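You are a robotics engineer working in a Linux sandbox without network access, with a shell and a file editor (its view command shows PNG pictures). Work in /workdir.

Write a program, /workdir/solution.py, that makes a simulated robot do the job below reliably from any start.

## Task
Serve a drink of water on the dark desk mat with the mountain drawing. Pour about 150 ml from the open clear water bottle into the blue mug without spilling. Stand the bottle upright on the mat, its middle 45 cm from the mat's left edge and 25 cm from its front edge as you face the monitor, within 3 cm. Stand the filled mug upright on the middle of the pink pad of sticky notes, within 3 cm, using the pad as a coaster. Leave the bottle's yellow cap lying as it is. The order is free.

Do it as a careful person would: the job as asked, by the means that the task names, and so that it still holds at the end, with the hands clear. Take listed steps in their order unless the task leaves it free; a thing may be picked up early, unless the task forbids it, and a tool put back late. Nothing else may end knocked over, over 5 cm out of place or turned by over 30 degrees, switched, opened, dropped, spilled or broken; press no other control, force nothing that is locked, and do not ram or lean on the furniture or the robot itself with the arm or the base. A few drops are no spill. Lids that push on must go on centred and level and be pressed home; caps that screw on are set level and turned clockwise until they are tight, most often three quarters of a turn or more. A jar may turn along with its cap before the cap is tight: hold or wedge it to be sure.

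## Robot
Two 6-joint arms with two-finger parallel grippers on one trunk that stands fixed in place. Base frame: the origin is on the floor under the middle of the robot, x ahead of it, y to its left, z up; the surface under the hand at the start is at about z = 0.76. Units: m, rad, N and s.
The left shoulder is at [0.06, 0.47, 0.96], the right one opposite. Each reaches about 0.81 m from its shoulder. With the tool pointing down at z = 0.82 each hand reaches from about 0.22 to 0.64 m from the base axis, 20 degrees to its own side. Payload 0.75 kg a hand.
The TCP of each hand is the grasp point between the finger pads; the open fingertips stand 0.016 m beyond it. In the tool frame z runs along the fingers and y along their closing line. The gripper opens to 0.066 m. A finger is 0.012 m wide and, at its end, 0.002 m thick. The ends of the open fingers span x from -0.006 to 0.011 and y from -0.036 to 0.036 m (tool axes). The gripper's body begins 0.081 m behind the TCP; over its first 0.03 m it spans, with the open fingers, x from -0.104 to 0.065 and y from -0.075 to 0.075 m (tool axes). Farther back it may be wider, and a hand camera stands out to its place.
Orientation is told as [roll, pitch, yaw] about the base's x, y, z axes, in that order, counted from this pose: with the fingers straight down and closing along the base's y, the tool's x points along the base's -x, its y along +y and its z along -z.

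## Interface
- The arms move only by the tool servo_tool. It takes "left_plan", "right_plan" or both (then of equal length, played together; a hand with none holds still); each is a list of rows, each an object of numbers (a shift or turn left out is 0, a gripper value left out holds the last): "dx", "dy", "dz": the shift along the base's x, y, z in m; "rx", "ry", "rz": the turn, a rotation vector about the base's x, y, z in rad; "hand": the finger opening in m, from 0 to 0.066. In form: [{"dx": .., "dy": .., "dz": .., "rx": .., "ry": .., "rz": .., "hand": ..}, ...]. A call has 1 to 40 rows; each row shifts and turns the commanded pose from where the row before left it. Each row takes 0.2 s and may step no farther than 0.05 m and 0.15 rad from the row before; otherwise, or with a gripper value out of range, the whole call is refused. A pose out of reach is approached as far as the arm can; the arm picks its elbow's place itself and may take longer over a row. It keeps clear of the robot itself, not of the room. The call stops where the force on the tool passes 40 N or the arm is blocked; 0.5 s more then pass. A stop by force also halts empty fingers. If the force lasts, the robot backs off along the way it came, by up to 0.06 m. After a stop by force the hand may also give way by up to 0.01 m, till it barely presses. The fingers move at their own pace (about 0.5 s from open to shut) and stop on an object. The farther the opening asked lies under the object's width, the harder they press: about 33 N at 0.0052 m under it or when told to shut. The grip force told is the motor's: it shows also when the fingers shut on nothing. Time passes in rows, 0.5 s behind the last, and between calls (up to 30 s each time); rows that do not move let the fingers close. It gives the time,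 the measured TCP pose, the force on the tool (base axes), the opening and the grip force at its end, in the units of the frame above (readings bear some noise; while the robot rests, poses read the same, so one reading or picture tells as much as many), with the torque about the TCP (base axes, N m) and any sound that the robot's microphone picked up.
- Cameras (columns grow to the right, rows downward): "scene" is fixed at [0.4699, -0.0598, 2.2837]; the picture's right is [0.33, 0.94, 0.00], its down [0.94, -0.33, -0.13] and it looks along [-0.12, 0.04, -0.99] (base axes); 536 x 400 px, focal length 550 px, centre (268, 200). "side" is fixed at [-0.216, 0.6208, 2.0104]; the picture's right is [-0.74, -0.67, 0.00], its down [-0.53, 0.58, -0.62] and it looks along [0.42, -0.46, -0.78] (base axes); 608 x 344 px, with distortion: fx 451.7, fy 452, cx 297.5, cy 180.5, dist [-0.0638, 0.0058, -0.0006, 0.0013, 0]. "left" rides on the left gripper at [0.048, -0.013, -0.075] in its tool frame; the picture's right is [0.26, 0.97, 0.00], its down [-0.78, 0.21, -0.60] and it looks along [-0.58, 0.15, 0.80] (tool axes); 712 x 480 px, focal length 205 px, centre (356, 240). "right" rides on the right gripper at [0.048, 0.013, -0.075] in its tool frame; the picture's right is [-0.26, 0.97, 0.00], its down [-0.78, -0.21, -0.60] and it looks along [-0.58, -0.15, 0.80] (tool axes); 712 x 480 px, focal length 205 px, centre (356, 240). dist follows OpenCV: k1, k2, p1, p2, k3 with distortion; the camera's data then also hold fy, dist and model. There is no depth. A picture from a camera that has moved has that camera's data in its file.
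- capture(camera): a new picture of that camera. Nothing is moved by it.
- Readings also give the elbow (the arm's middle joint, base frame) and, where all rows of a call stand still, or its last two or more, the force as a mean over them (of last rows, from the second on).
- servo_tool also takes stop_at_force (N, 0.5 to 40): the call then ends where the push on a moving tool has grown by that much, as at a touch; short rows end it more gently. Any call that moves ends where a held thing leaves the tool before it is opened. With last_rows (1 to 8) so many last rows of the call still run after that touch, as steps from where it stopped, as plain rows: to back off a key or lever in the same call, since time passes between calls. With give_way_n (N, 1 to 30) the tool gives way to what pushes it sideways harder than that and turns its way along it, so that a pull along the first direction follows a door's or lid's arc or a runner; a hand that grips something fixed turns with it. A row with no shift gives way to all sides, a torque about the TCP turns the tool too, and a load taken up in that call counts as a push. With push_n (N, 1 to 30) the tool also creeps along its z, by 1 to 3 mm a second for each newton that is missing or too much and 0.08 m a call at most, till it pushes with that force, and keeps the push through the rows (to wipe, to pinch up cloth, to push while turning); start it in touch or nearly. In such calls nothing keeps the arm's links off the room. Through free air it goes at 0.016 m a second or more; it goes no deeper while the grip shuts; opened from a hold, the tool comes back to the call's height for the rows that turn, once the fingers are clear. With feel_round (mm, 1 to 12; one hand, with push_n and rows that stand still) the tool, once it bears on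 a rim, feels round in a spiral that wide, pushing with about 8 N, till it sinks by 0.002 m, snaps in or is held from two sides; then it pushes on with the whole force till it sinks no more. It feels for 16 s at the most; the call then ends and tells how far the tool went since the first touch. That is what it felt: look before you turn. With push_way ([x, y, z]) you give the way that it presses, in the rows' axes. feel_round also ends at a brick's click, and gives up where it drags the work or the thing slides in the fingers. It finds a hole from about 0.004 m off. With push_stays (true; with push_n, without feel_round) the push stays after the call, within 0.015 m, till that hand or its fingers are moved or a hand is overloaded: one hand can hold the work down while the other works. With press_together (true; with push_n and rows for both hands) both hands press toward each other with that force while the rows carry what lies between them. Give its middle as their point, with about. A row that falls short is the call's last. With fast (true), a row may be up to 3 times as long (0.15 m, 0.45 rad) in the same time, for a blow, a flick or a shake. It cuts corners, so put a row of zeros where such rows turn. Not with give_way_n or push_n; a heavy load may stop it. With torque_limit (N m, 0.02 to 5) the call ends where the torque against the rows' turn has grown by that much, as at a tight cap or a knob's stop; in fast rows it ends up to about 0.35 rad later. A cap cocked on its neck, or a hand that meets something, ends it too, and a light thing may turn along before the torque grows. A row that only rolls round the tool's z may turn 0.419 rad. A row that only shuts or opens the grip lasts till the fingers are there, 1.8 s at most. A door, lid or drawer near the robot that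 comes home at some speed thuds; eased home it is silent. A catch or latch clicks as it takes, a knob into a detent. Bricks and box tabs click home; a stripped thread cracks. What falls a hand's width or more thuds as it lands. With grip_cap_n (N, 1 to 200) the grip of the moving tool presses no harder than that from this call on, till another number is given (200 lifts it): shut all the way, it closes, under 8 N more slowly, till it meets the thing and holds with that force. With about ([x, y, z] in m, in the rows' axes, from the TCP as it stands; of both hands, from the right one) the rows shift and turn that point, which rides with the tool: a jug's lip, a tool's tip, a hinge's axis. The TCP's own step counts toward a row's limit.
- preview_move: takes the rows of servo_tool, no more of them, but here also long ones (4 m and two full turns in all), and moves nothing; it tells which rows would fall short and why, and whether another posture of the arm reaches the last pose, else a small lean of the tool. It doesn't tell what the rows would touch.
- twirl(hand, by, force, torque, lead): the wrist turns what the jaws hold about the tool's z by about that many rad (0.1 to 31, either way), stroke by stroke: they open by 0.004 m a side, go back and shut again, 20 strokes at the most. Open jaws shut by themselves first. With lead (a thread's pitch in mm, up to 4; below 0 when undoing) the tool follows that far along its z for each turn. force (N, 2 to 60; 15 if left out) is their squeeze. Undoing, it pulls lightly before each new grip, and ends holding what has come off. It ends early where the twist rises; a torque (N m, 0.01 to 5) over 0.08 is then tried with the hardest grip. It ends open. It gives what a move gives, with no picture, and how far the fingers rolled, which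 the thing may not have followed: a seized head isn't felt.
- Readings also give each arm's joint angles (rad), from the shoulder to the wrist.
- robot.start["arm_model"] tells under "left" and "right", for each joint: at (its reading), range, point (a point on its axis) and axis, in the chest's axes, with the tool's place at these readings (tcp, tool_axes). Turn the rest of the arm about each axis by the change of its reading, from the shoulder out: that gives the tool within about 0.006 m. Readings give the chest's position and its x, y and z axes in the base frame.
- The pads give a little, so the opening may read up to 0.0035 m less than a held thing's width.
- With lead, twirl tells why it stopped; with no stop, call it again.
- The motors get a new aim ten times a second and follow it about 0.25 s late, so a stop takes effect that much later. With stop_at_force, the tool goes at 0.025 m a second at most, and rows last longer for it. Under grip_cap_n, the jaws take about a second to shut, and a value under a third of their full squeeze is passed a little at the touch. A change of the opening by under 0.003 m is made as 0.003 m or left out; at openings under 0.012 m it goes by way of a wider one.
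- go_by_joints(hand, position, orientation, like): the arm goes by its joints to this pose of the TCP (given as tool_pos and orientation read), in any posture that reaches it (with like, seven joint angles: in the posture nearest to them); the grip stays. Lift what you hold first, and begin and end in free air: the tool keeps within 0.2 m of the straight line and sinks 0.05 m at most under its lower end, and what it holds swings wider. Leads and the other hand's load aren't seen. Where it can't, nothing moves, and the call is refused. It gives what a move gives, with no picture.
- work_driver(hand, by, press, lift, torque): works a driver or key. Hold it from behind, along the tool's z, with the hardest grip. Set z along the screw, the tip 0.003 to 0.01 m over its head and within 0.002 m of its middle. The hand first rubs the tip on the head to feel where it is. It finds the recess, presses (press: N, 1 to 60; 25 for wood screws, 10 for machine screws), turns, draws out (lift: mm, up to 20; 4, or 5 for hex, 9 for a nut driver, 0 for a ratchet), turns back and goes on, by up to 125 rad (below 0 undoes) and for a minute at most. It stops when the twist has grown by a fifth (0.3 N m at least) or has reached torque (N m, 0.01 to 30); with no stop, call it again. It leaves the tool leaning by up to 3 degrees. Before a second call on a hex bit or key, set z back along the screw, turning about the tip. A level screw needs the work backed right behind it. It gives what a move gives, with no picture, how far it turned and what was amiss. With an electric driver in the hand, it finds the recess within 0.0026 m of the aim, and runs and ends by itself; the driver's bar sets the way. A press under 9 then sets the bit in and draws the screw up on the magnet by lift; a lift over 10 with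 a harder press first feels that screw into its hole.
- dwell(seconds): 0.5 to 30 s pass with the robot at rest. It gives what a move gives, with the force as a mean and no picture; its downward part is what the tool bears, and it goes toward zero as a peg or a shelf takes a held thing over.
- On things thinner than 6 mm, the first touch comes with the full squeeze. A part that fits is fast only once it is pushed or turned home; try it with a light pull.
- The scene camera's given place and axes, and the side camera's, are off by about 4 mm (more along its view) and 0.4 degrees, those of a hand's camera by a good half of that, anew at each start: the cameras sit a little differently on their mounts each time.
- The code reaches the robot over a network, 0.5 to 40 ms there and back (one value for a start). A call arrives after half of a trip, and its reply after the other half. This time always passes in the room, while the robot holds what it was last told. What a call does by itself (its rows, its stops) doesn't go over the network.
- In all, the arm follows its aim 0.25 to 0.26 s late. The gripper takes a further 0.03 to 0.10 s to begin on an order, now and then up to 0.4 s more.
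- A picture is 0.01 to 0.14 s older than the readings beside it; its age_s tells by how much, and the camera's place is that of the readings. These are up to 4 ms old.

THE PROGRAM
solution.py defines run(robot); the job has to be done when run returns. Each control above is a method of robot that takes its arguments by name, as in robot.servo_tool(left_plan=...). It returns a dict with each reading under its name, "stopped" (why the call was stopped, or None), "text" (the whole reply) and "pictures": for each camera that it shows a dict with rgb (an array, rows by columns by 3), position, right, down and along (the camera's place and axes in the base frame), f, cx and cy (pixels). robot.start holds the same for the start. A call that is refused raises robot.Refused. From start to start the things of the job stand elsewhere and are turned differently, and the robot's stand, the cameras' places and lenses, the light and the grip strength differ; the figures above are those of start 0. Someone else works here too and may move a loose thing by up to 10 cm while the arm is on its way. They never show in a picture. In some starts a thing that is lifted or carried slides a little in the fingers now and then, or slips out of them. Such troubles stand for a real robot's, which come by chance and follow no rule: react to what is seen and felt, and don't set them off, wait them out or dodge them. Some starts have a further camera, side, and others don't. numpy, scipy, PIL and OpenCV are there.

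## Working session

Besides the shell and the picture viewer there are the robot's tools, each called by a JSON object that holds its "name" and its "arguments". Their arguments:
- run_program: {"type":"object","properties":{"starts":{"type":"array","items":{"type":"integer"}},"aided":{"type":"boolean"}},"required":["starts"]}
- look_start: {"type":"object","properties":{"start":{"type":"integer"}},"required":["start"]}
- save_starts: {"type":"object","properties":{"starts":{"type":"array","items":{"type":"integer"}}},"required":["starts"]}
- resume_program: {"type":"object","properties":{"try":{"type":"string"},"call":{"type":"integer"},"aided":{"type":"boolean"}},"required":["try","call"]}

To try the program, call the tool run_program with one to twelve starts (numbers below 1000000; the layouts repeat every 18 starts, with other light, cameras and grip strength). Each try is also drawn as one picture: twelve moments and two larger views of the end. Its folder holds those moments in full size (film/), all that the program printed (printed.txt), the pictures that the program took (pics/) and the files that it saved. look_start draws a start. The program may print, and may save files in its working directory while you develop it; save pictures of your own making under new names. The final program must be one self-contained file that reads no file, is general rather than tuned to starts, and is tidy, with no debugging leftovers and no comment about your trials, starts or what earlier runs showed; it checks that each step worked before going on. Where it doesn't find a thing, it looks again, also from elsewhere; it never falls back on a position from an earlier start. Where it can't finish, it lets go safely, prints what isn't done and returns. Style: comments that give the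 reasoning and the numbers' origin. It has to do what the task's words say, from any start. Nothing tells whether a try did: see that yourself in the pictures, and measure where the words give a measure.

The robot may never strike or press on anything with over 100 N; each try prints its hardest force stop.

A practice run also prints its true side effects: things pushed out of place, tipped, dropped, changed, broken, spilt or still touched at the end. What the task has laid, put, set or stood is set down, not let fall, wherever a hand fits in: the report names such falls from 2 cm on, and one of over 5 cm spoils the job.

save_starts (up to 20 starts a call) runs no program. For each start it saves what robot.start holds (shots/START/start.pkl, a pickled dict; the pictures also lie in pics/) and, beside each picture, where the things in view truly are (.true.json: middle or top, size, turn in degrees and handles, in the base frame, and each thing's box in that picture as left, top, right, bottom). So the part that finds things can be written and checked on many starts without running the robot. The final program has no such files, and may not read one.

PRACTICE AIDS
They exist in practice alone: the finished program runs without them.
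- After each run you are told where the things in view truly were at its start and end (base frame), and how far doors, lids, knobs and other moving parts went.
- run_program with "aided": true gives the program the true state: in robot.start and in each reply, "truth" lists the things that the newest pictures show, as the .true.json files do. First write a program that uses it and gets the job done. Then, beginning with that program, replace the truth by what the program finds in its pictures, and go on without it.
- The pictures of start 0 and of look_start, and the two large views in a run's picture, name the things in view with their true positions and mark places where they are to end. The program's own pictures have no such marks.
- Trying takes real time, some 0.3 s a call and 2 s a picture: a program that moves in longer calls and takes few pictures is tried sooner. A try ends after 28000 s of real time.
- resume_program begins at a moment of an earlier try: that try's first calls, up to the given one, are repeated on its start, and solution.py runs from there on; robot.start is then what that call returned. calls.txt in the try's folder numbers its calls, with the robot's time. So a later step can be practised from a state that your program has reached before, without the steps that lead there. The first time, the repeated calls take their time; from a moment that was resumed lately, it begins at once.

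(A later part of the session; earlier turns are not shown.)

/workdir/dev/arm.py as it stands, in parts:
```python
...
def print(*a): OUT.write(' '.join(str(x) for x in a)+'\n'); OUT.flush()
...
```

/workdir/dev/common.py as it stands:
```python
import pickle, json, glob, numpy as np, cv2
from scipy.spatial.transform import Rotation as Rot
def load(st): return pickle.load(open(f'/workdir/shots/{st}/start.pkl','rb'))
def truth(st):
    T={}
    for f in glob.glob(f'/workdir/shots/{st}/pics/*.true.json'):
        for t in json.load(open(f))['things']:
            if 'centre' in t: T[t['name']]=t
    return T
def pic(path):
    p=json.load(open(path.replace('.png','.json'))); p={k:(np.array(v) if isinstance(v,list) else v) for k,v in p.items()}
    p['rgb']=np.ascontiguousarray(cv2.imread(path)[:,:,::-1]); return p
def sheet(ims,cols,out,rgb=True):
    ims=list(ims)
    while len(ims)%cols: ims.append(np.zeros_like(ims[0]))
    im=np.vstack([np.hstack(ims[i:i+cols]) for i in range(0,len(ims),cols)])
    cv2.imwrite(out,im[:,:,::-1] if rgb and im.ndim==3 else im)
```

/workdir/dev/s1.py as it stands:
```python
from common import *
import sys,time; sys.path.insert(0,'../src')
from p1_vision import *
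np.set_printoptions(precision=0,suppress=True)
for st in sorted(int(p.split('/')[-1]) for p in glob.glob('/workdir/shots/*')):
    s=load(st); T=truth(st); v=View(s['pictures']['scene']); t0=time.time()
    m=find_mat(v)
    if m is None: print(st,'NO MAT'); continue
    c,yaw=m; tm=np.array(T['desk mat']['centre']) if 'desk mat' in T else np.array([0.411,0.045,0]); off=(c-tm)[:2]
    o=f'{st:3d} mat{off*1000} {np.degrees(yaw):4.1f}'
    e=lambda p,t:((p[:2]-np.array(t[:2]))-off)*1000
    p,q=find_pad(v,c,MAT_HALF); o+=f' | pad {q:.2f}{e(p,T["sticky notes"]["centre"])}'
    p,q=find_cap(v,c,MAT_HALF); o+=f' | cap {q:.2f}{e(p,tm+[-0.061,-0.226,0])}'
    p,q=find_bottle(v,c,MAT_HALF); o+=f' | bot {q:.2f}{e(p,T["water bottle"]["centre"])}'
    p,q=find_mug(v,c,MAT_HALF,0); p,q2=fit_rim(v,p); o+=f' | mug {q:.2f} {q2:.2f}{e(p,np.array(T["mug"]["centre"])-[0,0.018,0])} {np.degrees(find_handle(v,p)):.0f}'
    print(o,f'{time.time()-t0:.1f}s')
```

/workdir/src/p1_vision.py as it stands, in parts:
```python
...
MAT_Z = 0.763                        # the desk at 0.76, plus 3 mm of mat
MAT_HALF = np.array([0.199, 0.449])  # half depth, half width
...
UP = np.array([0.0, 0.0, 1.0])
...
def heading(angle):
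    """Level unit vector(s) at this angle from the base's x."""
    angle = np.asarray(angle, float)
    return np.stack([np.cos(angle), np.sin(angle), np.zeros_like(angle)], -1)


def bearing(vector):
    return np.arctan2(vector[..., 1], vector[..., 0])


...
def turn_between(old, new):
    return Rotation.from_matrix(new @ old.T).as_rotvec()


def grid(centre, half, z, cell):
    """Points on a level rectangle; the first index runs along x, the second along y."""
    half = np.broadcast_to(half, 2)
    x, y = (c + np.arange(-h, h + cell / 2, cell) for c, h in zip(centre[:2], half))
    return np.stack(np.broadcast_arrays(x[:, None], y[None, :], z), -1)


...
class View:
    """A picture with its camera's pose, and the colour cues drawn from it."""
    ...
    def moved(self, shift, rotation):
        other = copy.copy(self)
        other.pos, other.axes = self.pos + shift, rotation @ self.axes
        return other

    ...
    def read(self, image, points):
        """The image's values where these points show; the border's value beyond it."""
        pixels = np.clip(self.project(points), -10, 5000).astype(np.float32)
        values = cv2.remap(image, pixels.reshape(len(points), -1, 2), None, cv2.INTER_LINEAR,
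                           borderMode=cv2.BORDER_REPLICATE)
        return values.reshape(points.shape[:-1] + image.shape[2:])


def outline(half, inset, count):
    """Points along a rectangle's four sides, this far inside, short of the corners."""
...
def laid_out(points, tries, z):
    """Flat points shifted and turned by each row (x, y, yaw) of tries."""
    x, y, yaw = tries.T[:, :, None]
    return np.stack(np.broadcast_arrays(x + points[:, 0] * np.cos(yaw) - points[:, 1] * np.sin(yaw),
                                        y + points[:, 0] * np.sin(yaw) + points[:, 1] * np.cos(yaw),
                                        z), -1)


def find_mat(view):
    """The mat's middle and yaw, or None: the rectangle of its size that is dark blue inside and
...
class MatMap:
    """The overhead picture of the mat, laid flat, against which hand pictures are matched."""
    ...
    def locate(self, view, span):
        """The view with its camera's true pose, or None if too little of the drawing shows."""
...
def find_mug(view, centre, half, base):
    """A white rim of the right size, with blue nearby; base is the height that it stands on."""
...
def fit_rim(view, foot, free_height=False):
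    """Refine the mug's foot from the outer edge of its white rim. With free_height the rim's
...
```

View /workdir/runs/005_start0/film.png

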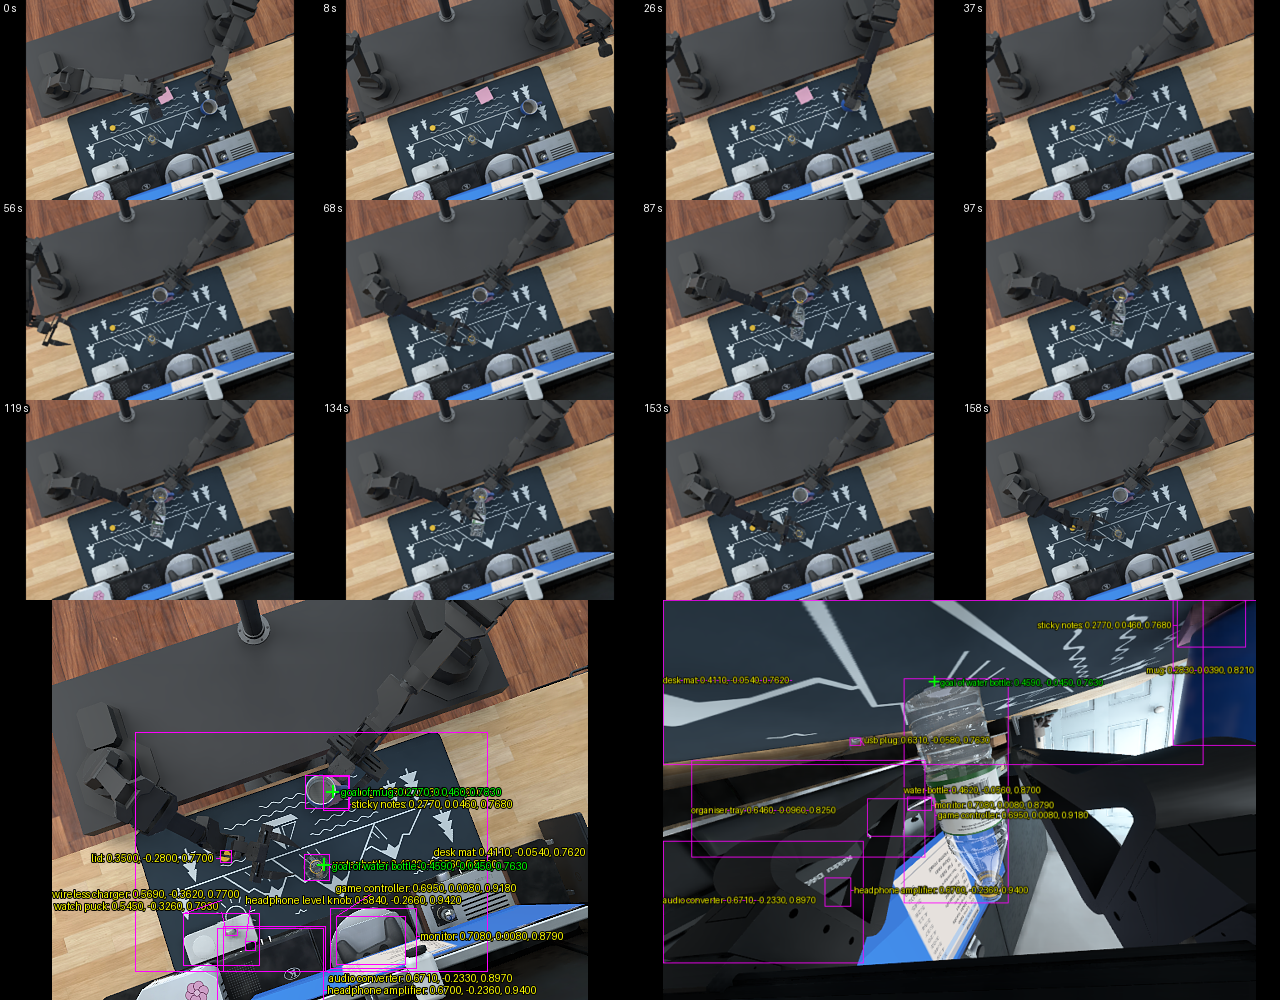

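```bash
cd /workdir && ls runs/005_start0 runs/005_start0/pics | head -150; cat runs/005_start0/out.txt | cut -c1-200 | head -120; cat dev/t9.py dev/t7.py; cat shots/0/pics/000_scene.true.json | head -c 3000
```

```text
runs/005_start0:
calls.txt
film
film.png
log.pkl
out.txt
pics
printed.txt
solution.py

runs/005_start0/pics:
000_left.json
000_left.png
000_right.json
000_right.png
000_scene.json
000_scene.png
000_side.json
000_side.png
004_scene.json
004_scene.png
005_left.json
005_left.png
006_right.json
006_right.png
009_left.json
009_left.png
014_left.json
014_left.png
019_left.json
019_left.png
021_left.json
021_left.png
025_left.json
025_left.png
028_left.json
028_left.png
043_left.json
043_left.png
048_left.json
048_left.png
051_left.json
051_left.png
055_right.json
055_right.png
060_right.json
060_right.png
064_right.json
064_right.png
069_right.json
069_right.png
073_right.json
073_right.png
078_right.json
078_right.png
080_right.json
080_right.png
084_right.json
084_right.png
087_right.json
087_right.png
088_left.json
088_left.png
091_right.json
091_right.png
092_left.json
092_left.png
096_right.json
096_right.png
097_left.json
097_left.png
100_left.json
100_left.png
102_left.json
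102_left.png
104_left.json
104_left.png
107_left.json
107_left.png
109_left.json
109_left.png
111_left.json
111_left.png
114_left.json
114_left.png
116_left.json
116_left.png
118_left.json
118_left.png
121_left.json
121_left.png
123_left.json
123_left.png
125_left.json
125_left.png
128_left.json
128_left.png
130_left.json
130_left.png
132_left.json
132_left.png
135_left.json
135_left.png
137_left.json
137_left.png
139_left.json
139_left.png
142_left.json
142_left.png
144_left.json
144_left.png
145_scene.json
145_scene.png
146_side.json
146_side.png
147_right.json
147_right.png
149_left.json
149_left.png
152_left.json
152_left.png
153_right.json
153_right.png
156_right.json
156_right.png
170_right.json
170_right.png
172_right.json
172_right.png
174_right.json
174_right.png
175_left.json
175_left.png
176_scene.json
176_scene.png
look left park 58 [-6.6 12.   2.6] [ 5.7 -0.9  0.2] [-0.438, -0.531, 0.0, 2.053, 0.014, 1.625, -0.438]
look right park 163 [2.  1.1 8. ] [1.4 1.9 2.1] [-0.435, -0.543, 0.0, 2.042, 0.019, 1.656, -0.438]
look left overmug 182 [-5.4 -2.8  1.2] [ 1.9 -3.9 -1.4] [0.518, 0.038, 0.0, 2.046, 0.356, 0.663, -0.527]
look left overmug2 140 [-5.5 -6.5  1.4] [ 1.6 -4.  -2.4] [0.51, 0.113, 0.0, 2.135, 0.37, 0.483, -0.518]
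look left inmug 97 [-6.3 -6.8  0.8] [ 1.5 -3.9 -2.7] [0.51, 0.202, 0.0, 2.175, 0.456, 0.37, -0.613]
{'centre': [0.422, 0.262, 0.811], 'tilt': 0, 'yaw': 90.0}
0.0042 32.8
look left gripmug 140 [-6.5 -7.   0.8] [ 1.6 -3.9 -2.7] [0.508, 0.202, 0.0, 2.176, 0.464, 0.365, -0.616]
{'centre': [0.418, 0.275, 0.812], 'tilt': 6, 'yaw': 112.0}
look left liftmug 182 [-6.  -6.   1.1] [ 1.7 -4.  -2.5] [0.506, 0.126, 0.0, 2.143, 0.367, 0.475, -0.511]
{'centre': [0.421, 0.274, 0.834], 'tilt': 9, 'yaw': 110.0} 0.0038 32.9
look left overpad 70 [-13.4 -14.6   4.9] [-2.2 -3.4 -2.9] [1.154, 0.244, 0.0, 1.913, -0.059, 0.489, 0.218]
{'centre': [0.278, 0.049, 0.853], 'tilt': 13, 'yaw': 95.0}
down [ 0.0014 -0.0038  0.0124] [0.4, -1.9, 3.9]
down [ 0.0017 -0.0047  0.011 ] [0.8, -2.7, 6.4]
down [ 0.002  -0.0051  0.0107] [1.8, -3.7, 8.7]
down [ 0.0021 -0.0054  0.0106] [1.2, -3.4, 10.8]
down [ 0.0019 -0.0061  0.01  ] [0.4, -2.2, 13.2]
down [ 0.0022 -0.0075  0.0093] [0.7, -1.7, 14.6]
down [ 0.0026 -0.0088  0.0086] [-1.4, -1.1, 14.6]
down [ 0.0033 -0.0103  0.0076] [0.3, -4.1, 16.9]
down [ 0.0037 -0.0114  0.0072] [-0.8, -1.6, 18.2]
look left set 48 [-16.2 -16.    4.2] [-2.1 -3.  -3.4] [1.155, 0.335, 0.0, 1.908, -0.087, 0.412, 0.223]
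{'centre': [0.281, 0.045, 0.822], 'tilt': 8, 'yaw': 94.0}
open [ 0.0001 -0.0096 -0.0057]
look left released 118 [-12.  -14.8   4.1] [-1.9 -3.6 -2.8] [1.15, 0.267, 0.0, 1.85, -0.061, 0.62, 0.194]
{'centre': [0.282, 0.037, 0.821], 'tilt': 0, 'yaw': 76.0}
look left empty 195 [ -7.9 -12.7   4.5] [-1.2 -4.1 -2. ] [1.021, 0.052, 0.0, 1.915, 0.037, 0.716, 0.005]
look right far 108 [ 4.6 -9.5 -4.7] [-2.8 -0.   0.2] [0.569, 0.209, 0.0, 2.545, -0.333, -0.89, 0.103]
look right back0.09 78 [ 5.8 -7.4 -6.6] [-2.7 -0.2  0. ] [0.623, 0.48, 0.0, 2.316, -0.321, -0.969, 0.15]
   err [ 0.3594  3.7883 -6.5969] {'centre': [0.477, -0.094, 0.87], 'tilt': 0, 'yaw': -170.0}
look right back0.05 55 [ 6.  -7.3 -6.5] [-2.7 -0.  -0.1] [0.651, 0.548, 0.0, 2.178, -0.305, -0.904, 0.159]
   err [-1.0856  1.1555 -1.0275] {'centre': [0.477, -0.094, 0.87], 'tilt': 0, 'yaw': -170.0}
look right back0.03 47 [ 5.9 -7.2 -6.5] [-2.8 -0.  -0.1] [0.663, 0.581, 0.0, 2.096, -0.293, -0.852, 0.162]
   err [ 0.3347  0.6124 -2.5594] {'centre': [0.477, -0.094, 0.87], 'tilt': 0, 'yaw': -170.0}
look right back0.015 FAILED 6
   err [-0.4793  1.5156 -0.3594] {'centre': [0.477, -0.094, 0.87], 'tilt': 0, 'yaw': -170.0}
look right back0 FAILED 9
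   err [ 0.8068  0.4188 -1.0594] {'centre': [0.477, -0.094, 0.87], 'tilt': 0, 'yaw': -170.0}
0.0552 32.4
look right shut FAILED 6
{'centre': [0.477, -0.094, 0.87], 'tilt': 0, 'yaw': -170.0}
look right lift FAILED 3
{'centre': [0.477, -0.095, 0.904], 'tilt': 2, 'yaw': -170.0}
look right H0 32 [ 5.9 -6.6 -7.4] [-2.8 -0.5  0. ] [0.853, 0.503, 0.0, 2.035, -0.243, -0.728, 0.166]
look right H62 76 [ 5.6 -5.9 -7.5] [-2.7  0.4  0.5] [0.949, 0.506, 0.0, 2.047, 0.148, -0.859, -1.14]
{'centre': [0.393, -0.031, 0.92], 'tilt': 60, 'yaw': -138.0}
look right H68 54 [ 5.2 -4.2 -8.4] [-2.9  0.6  0.4] [1.051, 0.67, 0.0, 2.016, 0.368, -1.077, -1.332]
{'centre': [0.377, -0.022, 0.874], 'tilt': 68, 'yaw': -139.0}
71 92.0 {'centre': [0.376, -0.021, 0.875], 'tilt': 70, 'yaw': -136.0} [-1.9478  4.7135 -0.69  ] [0.1175 0.1775 0.4094]
74 93.2 {'centre': [0.377, -0.022, 0.875], 'tilt': 73, 'yaw': -134.0} [-2.3818  4.7221 -1.7204] [0.4443 0.3371 0.5599]
77 94.4 {'centre': [0.377, -0.021, 0.876], 'tilt': 76, 'yaw': -131.0} [-3.0333  5.4542 -2.2121] [-0.0207  0.3683  0.8942]
80 101.7 {'centre': [0.379, -0.022, 0.876], 'tilt': 79, 'yaw': -128.0} [-1.8     5.3083 -5.4476] [-0.0098  0.8081  1.1586]
83 109.0 {'centre': [0.38, -0.021, 0.877], 'tilt': 81, 'yaw': -126.0} [ -0.7803   5.6834 -10.7093] [0.1793 1.4634 1.1486]
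86 116.3 {'centre': [0.38, -0.021, 0.881], 'tilt': 83, 'yaw': -125.0} [ -0.2734   5.4791 -12.1794] [1.1285 1.9578 1.1965]
89 123.5 {'centre': [0.38, -0.021, 0.887], 'tilt': 87, 'yaw': -121.0} [ -0.5793   5.5953 -12.2402] [0.7074 1.8571 1.6655]
92 130.8 {'centre': [0.379, -0.021, 0.891], 'tilt': 90, 'yaw': -119.0} [ -0.2989   5.1326 -13.074 ] [0.8281 1.9884 1.7419]
look right up FAILED 6
look right overgoal 25 [ 5.8 -8.  -5. ] [-2.9 -0.5 -0.3] [0.719, 0.545, 0.0, 1.93, -0.443, -0.714, 0.305]
{'centre': [0.462, -0.061, 0.915], 'tilt': 4, 'yaw': -164.0}
down [0.0009 0.0005 0.0092] [-7.4, -7.6, 5.6]
down [0.0012 0.0007 0.0058] [-9.0, -9.6, 5.6]
down [0.001  0.0009 0.0043] [-5.7, -7.2, 6.5]
down [0.0007 0.0011 0.0014] [-7.2, -8.0, 6.9]
down [0.0014 0.0022 0.0011] [-9.0, -9.7, 8.5]
down [0.0016 0.0032 0.0006] [-8.7, -8.1, 8.7]
down [0.0015 0.0036 0.0004] [-9.2, -8.2, 10.9]
down [0.002  0.0041 0.0005] [-10.9, -10.2, 13.5]
down [0.0028 0.0054 0.0007] [-10.2, -9.2, 15.0]
look right set 29 [  3.2 -10.6  -4. ] [-3.3 -0.8 -1. ] [0.726, 0.686, 0.0, 1.874, -0.414, -0.792, 0.26]
{'centre': [0.466, -0.049, 0.87], 'tilt': 1, 'yaw': -163.0}
open [-0.0005  0.0011 -0.0088]
look right open FAILED 4
{'centre': [0.464, -0.051, 0.87], 'tilt': 0, 'yaw': -163.0}
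look right away 56 [ 7.  -7.7 -6.9] [-2.7 -0.5 -0.1] [0.661, 0.62, 0.0, 2.175, -0.433, -0.977, 0.188]
{'centre': [0.462, -0.056, 0.87], 'tilt': 0, 'yaw': -177.0}
from common import *
from reg import *
exec(open('t7.py').read().split("for tag in ('park'")[0].split("def get")[1].join(["def get",""]))
np.set_printoptions(precision=4,suppress=True)
ims=[]
for st in (0,3,4,6,7,10,12,13,14,17):
    s=load(st); T=truth(st); m=Map(View(s['pictures']['scene']),T['desk mat']['centre'])
    w,n,x=m.locate(View(s['pictures']['left'])); c=np.array(T['mug']['centre'])-[0,0.019,0]; c[2]=0.857
    best=max(((np.mean(w.sample((c+[dx,dy,0]+circ(np.arange(0,6.28,.1))*0.037)[None])[...,0].astype(float)-w.sample((c+[dx,dy,0]+circ(np.arange(0,6.28,.1))*0.043)[None])[...,0])),dx,dy) for dx in np.arange(-.03,.03,.002) for dy in np.arange(-.03,.03,.002))
    c=c+[best[1],best[2],0]
    c,r,e=rim(w,c,0.039,freeR=True)
    # floor edge: best circle (radius, height) on the axis
    g=np.log(cv2.GaussianBlur(w.rgb.mean(2).astype(np.float32),(0,0),0.7)+10); A=np.arange(0,6.28,0.05); res=[]
    for z in np.arange(0.0,0.02,0.001):
        for rr in np.arange(0.026,0.038,0.0005):
            P=c+circ(A)*rr; P[:,2]=0.763+z
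            vis=np.linalg.norm((w.on_level(w.project(P),c[2])-c)[:,:2],axis=1)<0.032
            if vis.sum()<20: continue
            a=w.sample((P+circ(A)*0.001)[None],g)[0]-w.sample((P-circ(A)*0.001)[None],g)[0]
            res.append((abs(a[vis].sum())/np.sqrt(vis.sum()),z,rr,vis.mean()))
    print(st,round(r,4),np.round(max(res),4) if res else None,np.round((w.pos-c)*1000))
    G=grid(c[0]-.05,c[0]+.05,c[1]-.05,c[1]+.05,0.770,0.00033); im=cv2.remap(w.rgb,w.project(G).astype(np.float32),None,cv2.INTER_CUBIC)[:300,:300]
    im=np.clip(im*1.6,0,255).astype(np.uint8)
    for a in np.arange(0,6.28,0.2): cv2.circle(im,(int(151+106*np.sin(a)),int(151+106*np.cos(a))),1,(255,0,0))
    ims.append(im)
for run,tag in (('004_start5','back0'),('004_start5','shut'),('005_start0','back0'),('005_start0','shut'),('005_start0','up')):
    L=pickle.load(open(f'../runs/{run}/log.pkl','rb'))
    im=get('right',tag)['pic']['rgb'][::-1,::-1][0:400,170:570]; ims.append(cv2.resize((255*(im/255.)**0.6).astype(np.uint8),(300,300)))
sheet(ims,5,'/workdir/v/a.png')
from common import *
from reg import *
np.set_printoptions(precision=4,suppress=True)
L=pickle.load(open('../runs/005_start0/log.pkl','rb'))
m=Map.__new__(Map); m.__dict__.update([e for e in L if e['cam']=='map'][0]['map'])
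def get(c,tag): return [e for e in L if e['cam']==c and e.get('tag')==tag][-1]
def circ(a): return np.stack([np.cos(a),np.sin(a),0*a],-1)
def rim(v,c,r=0.0368,freeR=False):
    A=np.linspace(0,2*np.pi,120,endpoint=False); red=v.rgb[...,0].astype(np.float32)
    for span in (0.006,0.003,0.002):
        S=np.linspace(-span,span,41)
        P=c+circ(A)[:,None]*(r+S)[None,:,None]
        I=v.sample(P,red); D=-np.gradient(cv2.GaussianBlur(I,(0,0),1.5,sigmaY=0.01),axis=1)
        k=D.argmax(1); uv=v.project(P[np.arange(120),k])
        f=lambda x:(np.linalg.norm((v.on_level(uv,c[2] if freeR else x[2])-[x[0],x[1],0])[:,:2],axis=1)-(x[2] if freeR else r))/0.0003
        o=least_squares(f,np.r_[c[:2],r] if freeR else c,loss='cauchy',x_scale=0.001)
        if freeR: c=np.r_[o.x[:2],c[2]]; r=o.x[2]
        else: c=o.x
    return c,r,np.median(abs(o.fun))*0.3
for tag in ('park','overmug','overmug2','released','empty'):
    e=get('left',tag); w,n,x=m.locate(View(e['pic']))
    t=[t for t in e['truth'] if t['name']=='mug']
    if t: c=np.array(t[0]['centre']); c[2]=t[0]['foot_top_z'][1]-0.001; c-=0.019*circ(np.radians(t[0]['yaw'])); print(tag,c,rim(w,c,0.039,freeR=True))
v0=View(e['pic']); D=w.R@v0.R.T; sh=w.pos-v0.pos
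ims=[]; ref=None
for tag in ('H68','th77c','th80c','th83b','th83c','th86b','th86c','th89b','th89c','th92b','th92c','after68','after0','end'):
    e=get('left',tag); v=View(e['pic']).moved(sh,Rot.from_matrix(D).as_rotvec())
    c,r,er=rim(v,c,0.0388); print(tag,c,er,v.pos)
    d=c-v.pos; a0=np.arctan2(d[1],d[0])
    A=a0+np.radians(np.arange(-90,90,1.0)); H=np.arange(0.003,-0.095,-0.0005)
    P=c+circ(A)[None]*0.0355+H[:,None,None]*[0,0,1]
    I=v.sample(P,v.rgb.astype(np.float32))
    if ref is None: ref=I
    q=np.log((cv2.GaussianBlur(I,(0,0),3,sigmaY=1)+5)/(cv2.GaussianBlur(ref,(0,0),3,sigmaY=1)+5))
    im=np.vstack([np.clip(I*1.7,0,255),np.clip(128+q*500,0,255)]).astype(np.uint8)
    im=cv2.resize(im,None,fx=1.25,fy=1.25); cv2.putText(im,tag,(5,20),0,.6,(255,0,0),2); ims.append(im)
sheet(ims,7,'/workdir/v/a.png')
{"time_s": 0.0, "things": [{"name": "water bottle", "centre": [0.477, -0.094, 0.87], "size": [0.064, 0.064, 0.213], "yaw": -170.0, "tilt": 0, "foot_top_z": [0.763, 0.976], "box": [239, 265, 265, 291]}, {"name": "mug", "centre": [0.422, 0.262, 0.811], "size": [0.116, 0.078, 0.095], "yaw": 90.0, "tilt": 0, "foot_top_z": [0.763, 0.858], "handles": [[0.422, 0.316, 0.819]], "box": [348, 198, 384, 230]}, {"name": "desk mat", "top": [0.37, -0.04, 0.763], "size": [0.8, 0.27], "yaw": -90.0}, {"name": "sticky notes", "centre": [0.276, 0.046, 0.768], "size": [0.076, 0.076, 0.01], "yaw": -82.0, "tilt": 0, "foot_top_z": [0.763, 0.773], "box": [263, 173, 295, 209]}, {"name": "amplifier volume knob", "centre": [0.591, 0.232, 0.902], "handles": [[0.589, 0.232, 0.902]], "moves": "turns", "axis": [1.0, 0.0, 0.0], "pivot": [0.6, 0.232, 0.902], "now": 0.0, "shut_open": [0.0, 270.0], "box": [384, 271, 399, 282]}, {"name": "desk mat", "centre": [0.411, -0.054, 0.762], "size": [0.898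, 0.398, 0.003], "yaw": -90.0, "tilt": 0, "foot_top_z": [0.76, 0.763], "box": [83, 133, 435, 371]}, {"name": "amplifier valve", "centre": [0.67, 0.196, 0.966], "size": [0.033, 0.033, 0.071], "yaw": -90.0, "tilt": 0, "foot_top_z": [0.931, 1.002], "box": [386, 306, 404, 322]}, {"name": "valve amplifier", "centre": [0.677, 0.258, 0.906], "size": [0.238, 0.158, 0.062], "yaw": -90.0, "tilt": 0, "foot_top_z": [0.875, 0.937], "box": [356, 260, 468, 336]}, {"name": "lid", "centre": [0.35, -0.28, 0.77], "size": [0.032, 0.032, 0.013], "yaw": -90.0, "tilt": 0, "foot_top_z": [0.763, 0.776], "box": [168, 250, 180, 262]}, {"name": "remote control", "centre": [0.628, 0.144, 0.826], "size": [0.205, 0.043, 0.02], "yaw": -90.0, "tilt": 0, "foot_top_z": [0.816, 0.836]}, {"name": "headphone level knob", "centre": [0.584, -0.266, 0.942], "handles": [[0.583, -0.266, 0.942]], "moves": "turns", "axis": [1.0, 0.0, 0.0], "pivot": [0.592, -0.266, 0.942], "now": 0.0, "shut_open": [0.0, 270.0], "box": [193, 341, 203, 350]}, {"name": "portable drive", "centre": [0.682, 0.129, 0.895], "size": [0.014, 0.148, 0.04], "yaw": -90.0, "tilt": 0, "foot_top_z": [0.875, 0.915], "box": [351, 296, 373, 338]}, {"name": "wooden lid", "centre": [0.64, 0.375, 0.837], "size": [0.098, 0.062, 0.008], "yaw": -90.0, "tilt": 0, "foot_top_z": [0.833, 0.841]}, {"name": "organiser tray", "centre": [0.646, 0.144, 0.825], "size": [0.236, 0.095, 0.026], "yaw": -90.0, "tilt": 0, "foot_top_z": [0.812, 0.838]}, {"name": "wooden card box", "centre": [0.64, 0.375, 0.824], "size": [0.098, 0.062, 0.024], "yaw": -90.0, "tilt": 0, "foot_top_z": [0.812, 0.836]}, {"name": "remote control", "centre": [0.628, -0.104, 0.826], "size": [0.205, 0.043, 0.02], "yaw": -90.0, "tilt": 0, "foot_top_z": [0.816, 0.836]}]}
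```

```bash
cd /workdir/dev && cat > v1.py <<'E'
from common import *
L=pickle.load(open('../runs/005_start0/log.pkl','rb'))
def get(c,tag): return [e for e in L if e['cam']==c and e.get('tag')==tag][-1]
g=lambda im:(255*(im/255.)**0.65).astype(np.uint8)
sheet([g(get(c,t)['pic']['rgb']) for c,t in (('right','park'),('right','back0.05'),('right','H68'),('left','overmug2'),('left','liftmug'),('left','th86c'))],2,'/workdir/v/a.png')
for st in range(18):
    s=load(st); print(st,s['chest position'] if 'chest position' in s else [k for k in s if 'chest' in k], s.get('chest axes'), s['pictures']['right']['f'],s['pictures']['scene']['f'],s['pictures']['right']['rgb'].shape) if st<4 else None
print(s['arm_model']['right'])
E
python v1.py
```

```text
0 [0.0003, 0.0, 0.96] [[1.0, 0.0, 0.0], [0.0, 1.0, 0.0], [0.0, 0.0, 1.0]] 204.6 549.5 (480, 712, 3)
1 [-0.0002, -0.0002, 0.96] [[1.0, -0.0002, 0.0], [0.0002, 1.0, 0.0], [0.0, 0.0, 1.0]] 204.6 549.5 (480, 712, 3)
2 [-0.0, -0.0001, 0.9599] [[1.0, 0.0, 0.0], [0.0, 1.0, 0.0], [0.0, 0.0, 1.0]] 204.6 549.5 (480, 712, 3)
3 [-0.0, -0.0001, 0.96] [[1.0, -0.0002, 0.0], [0.0002, 1.0, 0.0], [0.0, 0.0, 1.0]] 204.6 485.1 (480, 712, 3)
{'at': [1.05261, 0.29967, 0.0, 1.00863, 0.00105, 1.84569, 1.05191], 'range': [[-3.05433, 3.05433], [-1.81514, 1.22173], [0.0, 0.0], [0.03491, 3.10669], [-3.05433, 3.05433], [-1.8326, 2.19911], [-3.05433, 3.05433]], 'point': [[0.06, -0.47, -0.048], [0.06, -0.47, 0.0], [0.06, -0.47, 0.0], [0.132, -0.3436, 0.2691], [0.2277, -0.1758, 0.321], [0.2755, -0.0919, 0.3469], [0.2748, -0.093, 0.2422]], 'axis': [[0.0, 0.0, 1.0], [-0.8688, 0.4952, 0.0], [0.0, 0.0, 0.0], [-0.8688, 0.4952, 0.0], [0.4783, 0.839, 0.2596], [-0.8689, 0.495, 0.001], [-0.007, -0.0102, -0.9999]], 'slides': [False, False, False, False, False, False, False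], 'tcp': [0.2742, -0.094, 0.1472], 'tool_axes': [[-1.0, -0.0002, 0.0062], [-0.0002, 0.9999, -0.0102], [-0.0062, -0.0102, -0.9999]]}
```

View /workdir/v/a.png

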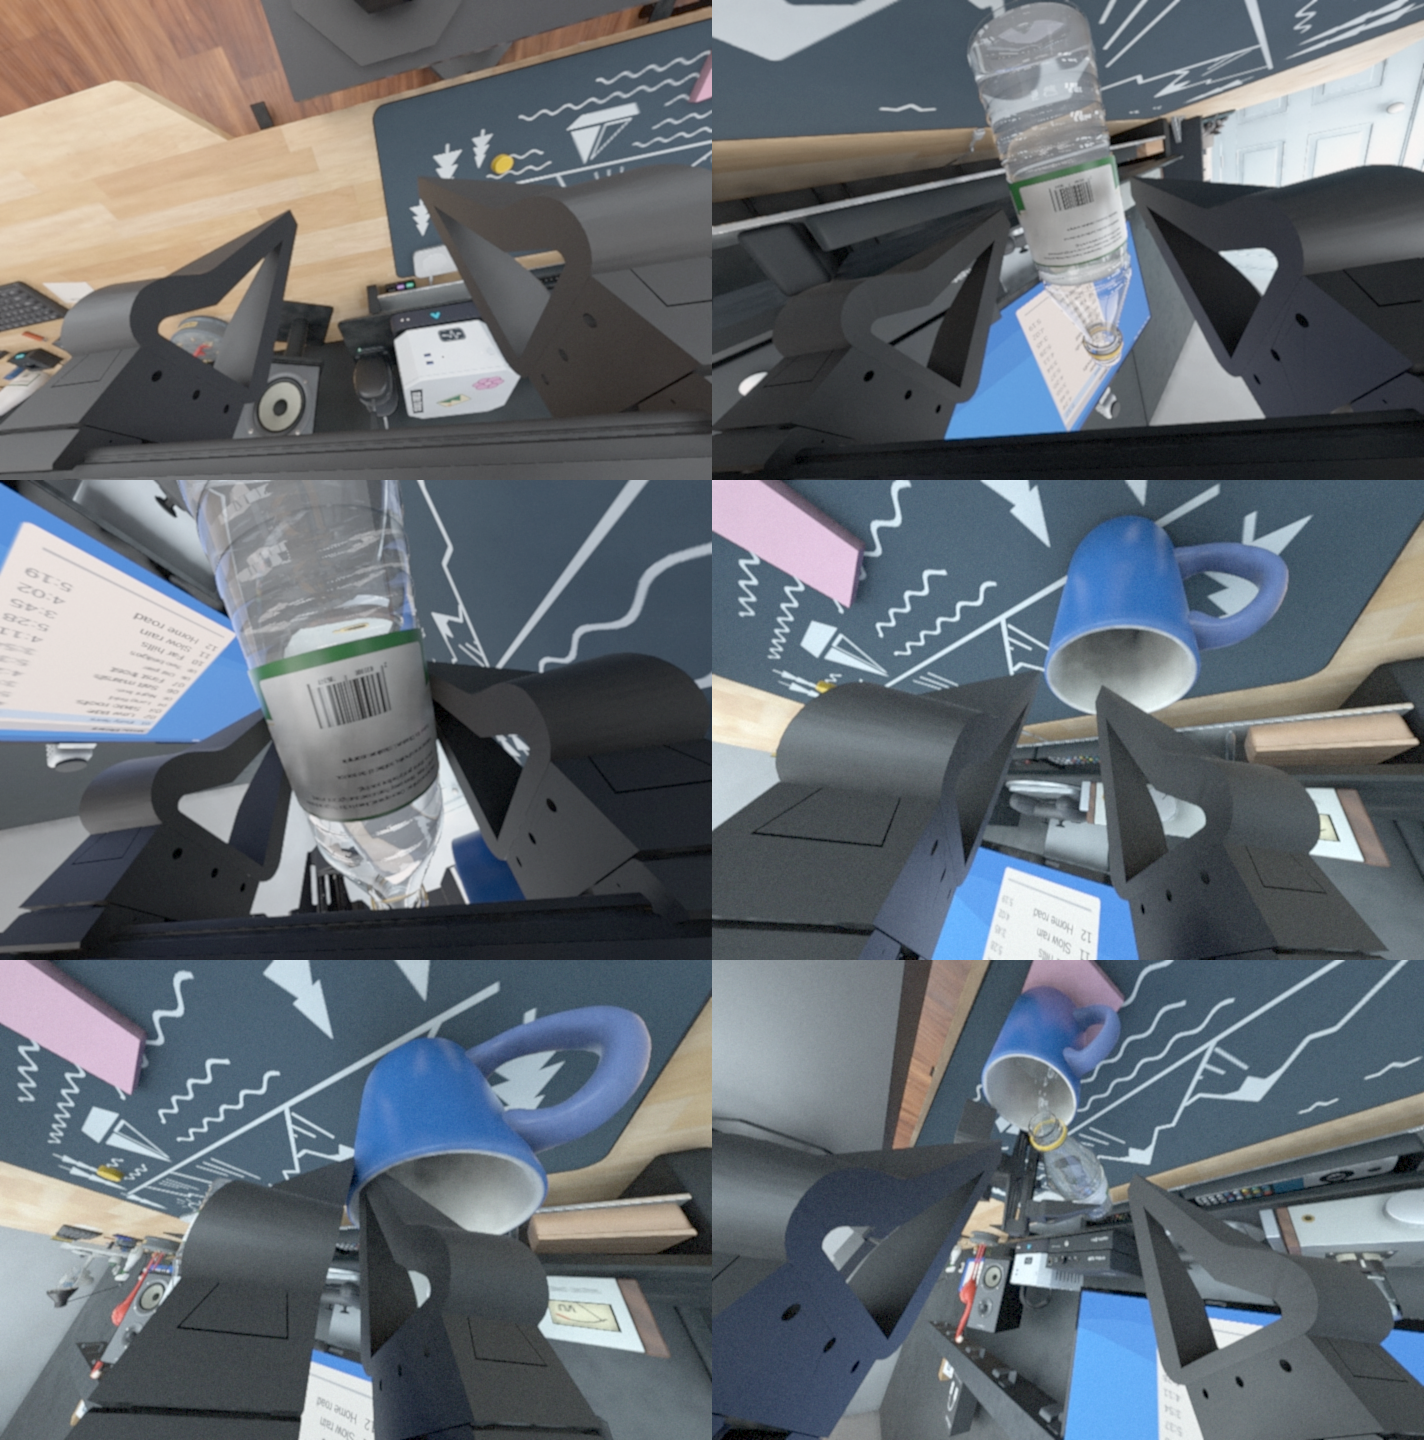

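```bash
cd /workdir/dev && cat > w1.py <<'E'
from common import *
import sys,time; sys.path.insert(0,'../src')
from p1_vision import *
import reg
np.set_printoptions(precision=4,suppress=True)
L=pickle.load(open('../runs/005_start0/log.pkl','rb'))
def get(c,tag): return [e for e in L if e['cam']==c and e.get('tag')==tag][-1]
sc=View([e for e in L if e['cam']=='scene'][0]['pic']); mid,yaw=find_mat(sc); print(mid,yaw)
m=MatMap(sc,mid); print(len(m.patches))
for e in L:
    if e['cam'] in('left','right') and not e['tag'].startswith('th'):
        t=time.time(); v=View(e['pic']); w=m.locate(v,8)
        print(e['cam'],e['tag'],None if w is None else (np.round((w.pos-v.pos)*1000,1),np.round(np.degrees(turn_between(v.axes,w.axes)),1)),round(time.time()-t,2))
v0=View(get('left','empty')['pic']); w=m.locate(v0,8); D=w.axes@v0.axes.T; sh=w.pos-v0.pos
c,q=find_mug(w,np.array([0.28,0.03,0]),0.1,0.01); c,q2=fit_rim(w,c); print(c,q,q2,fit_rim(w,c,True))
ims=[]
for tag in ('H68','th80c','th83b','th83c','th86b','th86c','th89b','th89c','th92b','th92c','after68','end'):
    v=View(get('left',tag)['pic']).moved(sh,D)
    c,q=fit_rim(v,c); d=c-v.pos; a0=bearing(d)
    A=a0+np.radians(np.arange(-80,80,1.0)); H=np.arange(0.098,0.0,-0.0005)
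    P=c+heading(A)[None]*0.035+H[:,None,None]*UP
    I=v.read(v.rgb,P); B=cv2.GaussianBlur(I,(0,0),2,sigmaY=1)+5
    tint=np.log((B[...,1]+B[...,2])/2/B[...,0]); tint-=np.median(tint[20:50])
    im=np.vstack([np.clip(I*1.7,0,255),np.repeat(np.clip(100+tint*1500,0,255)[...,None],3,2)]).astype(np.uint8)
    im=cv2.resize(im,None,fx=1.5,fy=1.5); cv2.putText(im,tag,(5,20),0,.6,(255,0,0),2); ims.append(im)
sheet(ims,6,'/workdir/v/a.png')
E
python w1.py
```

```text
[ 0.4074 -0.0648  0.763 ] -0.005454607513343942
596
left park (array([-12.7,  -5.9,   1.1]), array([ 5.8, -0.9,  0.2])) 0.42
right park (array([ -0.4, -12.2,   9.8]), array([1.4, 1.8, 2.1])) 0.63
left overmug (array([-11.8, -12.8,  -1.2]), array([ 1.9, -3.9, -1.4])) 0.7
left overmug2 (array([-11.3, -15.1,  -1.7]), array([ 1.6, -4. , -2.4])) 0.58
left inmug (array([-11.8, -15.1,  -2.2]), array([ 1.5, -3.8, -2.7])) 0.6
left gripmug (array([-12. , -15.2,  -2.1]), array([ 1.6, -3.9, -2.7])) 0.51
left liftmug (array([-11.8, -14.6,  -2. ]), array([ 1.7, -4. , -2.5])) 0.61
left overpad (array([-17.1, -20.6,  -0.4]), array([-2.2, -3.3, -2.9])) 0.65
left set (array([-19.3, -21.8,  -0.7]), array([-2.1, -3. , -3.3])) 0.71
left released (array([-16.6, -20.7,  -0.7]), array([-1.9, -3.5, -2.8])) 0.66
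left empty (array([-13.5, -20. ,  -0.3]), array([-1.2, -4.1, -2. ])) 0.69
right far (array([  0.3, -20.8,  -1.9]), array([-2.8, -0. ,  0.2])) 0.33
right back0.09 (array([  1.4, -18.5,  -4. ]), array([-2.7, -0.2, -0. ])) 0.29
right back0.05 None 0.1
right back0.03 None 0.08
right back0.015 None 0.07
right back0 None 0.07
right shut None 0.07
right lift None 0.06
right H0 (array([  1.6, -17.8,  -4.6]), array([-2.8, -0.5, -0. ])) 0.24
left H0 (array([-13.6, -19.7,  -0.3]), array([-1.1, -4.1, -2. ])) 0.83
right H62 (array([  1.5, -16.9,  -3.6]), array([-2.7,  0.4,  0.5])) 0.3
left H62 (array([-13.8, -19.3,  -0.5]), array([-1.1, -4.1, -2. ])) 0.65
right H68 None 0.14
left H68 (array([-13.6, -19.8,  -0.3]), array([-1.1, -4.1, -2. ])) 0.68
right pour (array([  1.6, -15.4,  -3.9]), array([-2.9,  0.5,  0.3])) 0.34
left after68 (array([-13.6, -19.4,  -0.5]), array([-1.1, -4.1, -2. ])) 0.64
left after0 (array([-13.6, -19.6,  -0.5]), array([-1.1, -4.1, -2. ])) 0.82
right up (array([ -0.1, -17. ,  -3.9]), array([-3. , -0.3,  0.2])) 0.28
right overgoal None 0.07
right set None 0.09
right open None 0.08
right away (array([  2.8, -18.6,  -4.4]), array([-2.7, -0.5, -0. ])) 0.25
left end (array([-13.5, -19.7,  -0.4]), array([-1.1, -4.1, -2. ])) 0.7
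[0.2737 0.0088 0.773 ] 0.765009880065918 0.7833333333333333 (array([0.2737, 0.009 , 0.7732]), 0.8)
```

View /workdir/v/a.png

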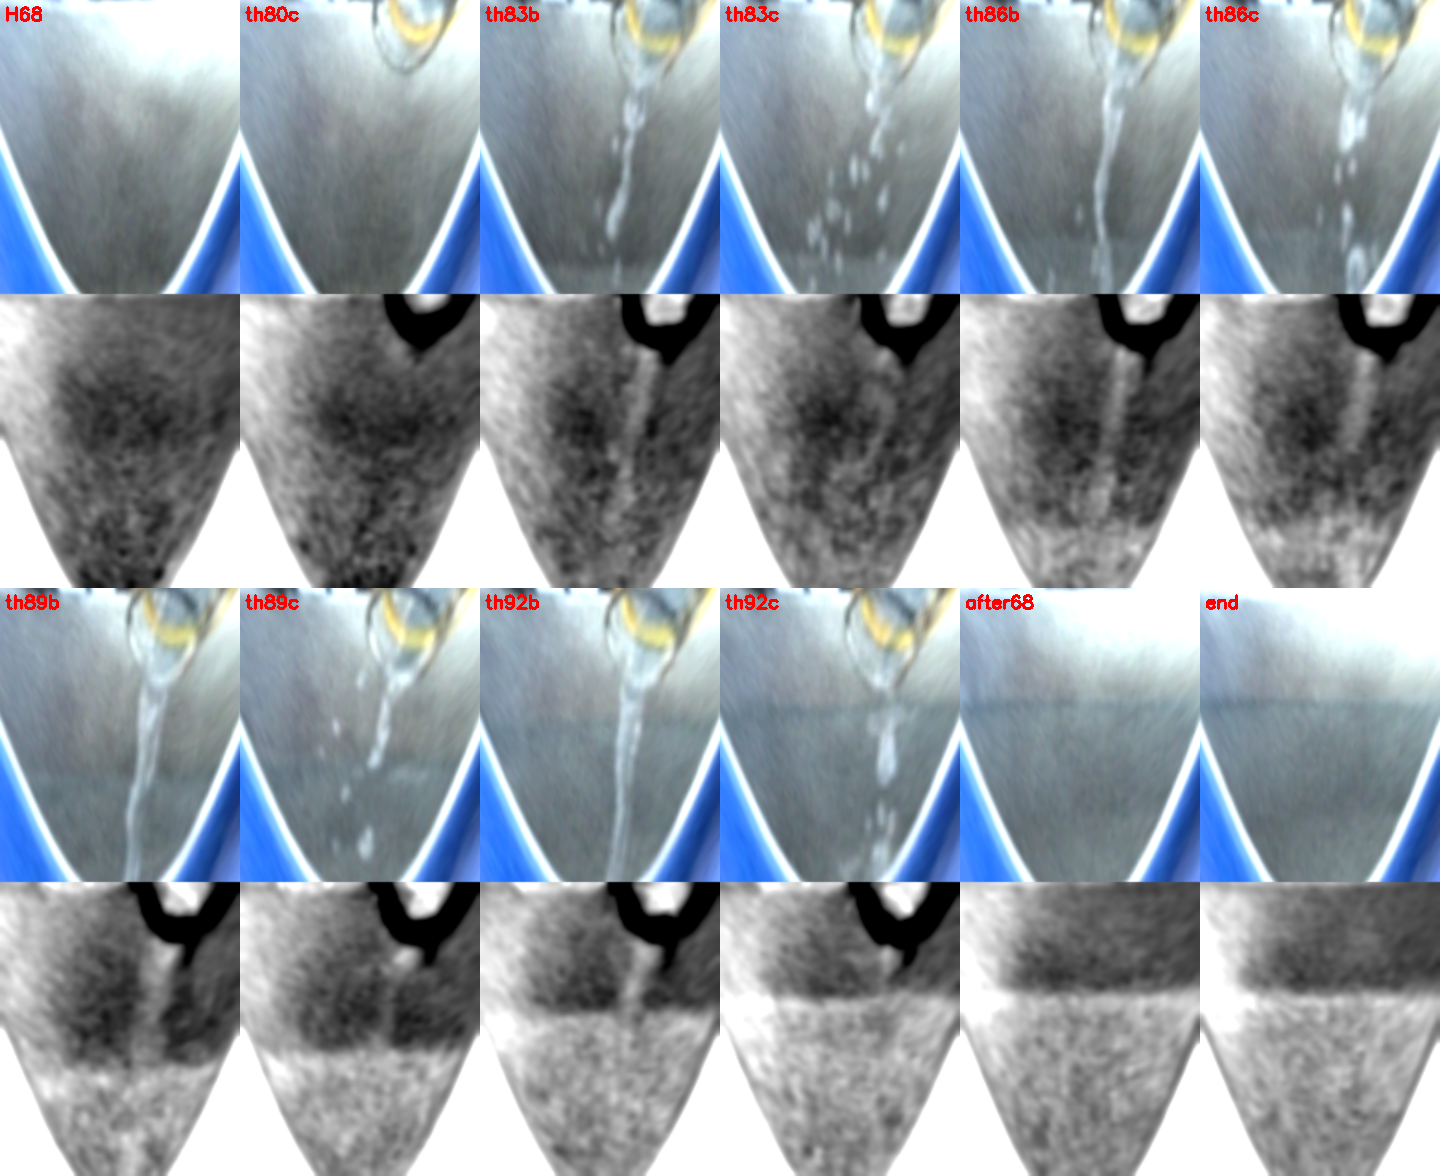

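```bash
cd /workdir/dev && cat > m1.py <<'E'
from common import *
import sys,time; sys.path.insert(0,'../src')
from p1_vision import *
ims=[]
for st in (3,5,8,13):
    s=load(st); v=View(s['pictures']['scene']); c,yaw=find_mat(v)
    G=grid(c,MAT_HALF+0.06,MAT_Z,0.0015); im=v.read(v.rgb,G)[::-1,::-1].astype(np.uint8).copy()
    for p in laid_out(outline(MAT_HALF,0,20),np.array([[c[0],c[1],yaw]]),MAT_Z)[0]:
        k=(G[-1,-1]-p)[:2]/0.0015; cv2.circle(im,(int(k[1]),int(k[0])),1,(255,0,0),-1)
    ims.append(im)
sheet(ims,2,'/workdir/v/a.png')
E
python m1.py; python s1.py
```

```text
  0 mat[ -4. -11.] -0.3 | pad 0.67[0. 1.] | cap 0.95[0. 1.] | bot 0.17[3. 1.] | mug 0.83 0.70[-1.  2.] 75 0.3s
  1 mat[-3. -1.] -0.4 | pad 0.82[ 0. -1.] | cap 0.97[-2.  1.] | bot 0.34[ 0. -1.] | mug 0.93 0.73[-1. -1.] 90 0.3s
  2 mat[-11.  -8.] -0.3 | pad 0.76[-1.  0.] | cap 0.96[-2.  1.] | bot 0.23[0. 2.] | mug 0.76 0.62[-1.  2.] 90 0.3s
  3 mat[ 9. -5.] -0.3 | pad 0.55[-3.  6.] | cap 0.96[-4. 11.] | bot 0.22[-6.  7.] | mug 0.98 0.45[-7.  4.] 90 0.3s
  4 mat[ 5. -5.] -0.1 | pad 0.95[2. 2.] | cap 0.89[ 2. -1.] | bot 0.23[1. 1.] | mug 0.66 0.66[-1.  2.] 87 0.3s
  5 mat[-4.  4.] -0.1 | pad 0.75[-2. -7.] | cap 0.94[ 0. -3.] | bot 0.34[-1. -4.] | mug 0.89 0.69[-4. -4.] 90 0.3s
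  6 mat[14.  2.] -0.6 | pad 0.91[-0. -0.] | cap 0.93[2. 5.] | bot 0.24[-2. -2.] | mug 0.61 0.53[-2.  0.] 15 0.3s
  7 mat[12.  1.] -0.3 | pad 0.76[-4.  1.] | cap 0.98[-2. -1.] | bot 0.22[ 1. -1.] | mug 0.82 0.58[-1.  0.] 87 0.3s
  8 mat[ -8. -10.] -0.6 | pad 0.84[1. 5.] | cap 0.97[-2.  7.] | bot 0.31[0. 5.] | mug 0.64 0.47[3. 3.] 87 0.3s
  9 mat[-4. -3.]  0.1 | pad 0.73[1. 1.] | cap 0.91[ 0. -1.] | bot 0.25[ 0. -2.] | mug 0.92 0.81[-3.  1.] 90 0.3s
 10 mat[11. 11.] -0.3 | pad 0.93[-1. -1.] | cap 0.90[-4.  5.] | bot 0.18[-3. -3.] | mug 0.89 0.62[-3. -3.] 282 0.3s
 11 mat[ 2. -6.] -0.3 | pad 0.78[ 1. -2.] | cap 0.95[0. 1.] | bot 0.30[0. 0.] | mug 0.73 0.68[-2.  1.] 69 0.3s
 12 mat[ 3. -9.] -0.2 | pad 0.89[ 0. -0.] | cap 0.93[2. 3.] | bot 0.30[1. 1.] | mug 0.97 0.71[-3.  2.] 90 0.3s
 13 mat[15. -1.] -0.2 | pad 0.81[-3.  6.] | cap 0.94[-2.  7.] | bot 0.29[-5.  6.] | mug 0.92 0.72[-6.  3.] 90 0.4s
 14 mat[3. 4.] -0.6 | pad 0.79[-2. -4.] | cap 0.91[-4. -3.] | bot 0.19[-3. -4.] | mug 0.78 0.57[-3. -5.] 90 0.3s
 15 mat[9. 8.] -0.3 | pad 0.85[0. 0.] | cap 0.23[126.  15.] | bot 0.35[ 0. -1.] | mug 0.85 0.78[0. 0.] 90 0.3s
 16 mat[-13.   0.] -0.7 | pad 0.90[-2. -6.] | cap 0.98[-4. -1.] | bot 0.38[-3. -5.] | mug 0.86 0.47[ -2. -10.] 90 0.4s
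 17 mat[0. 8.] -0.5 | pad 0.54[-5. -2.] | cap 0.97[ 0. -3.] | bot 0.30[ 0. -4.] | mug 0.87 0.53[ 1. -4.] 87 0.4s
```

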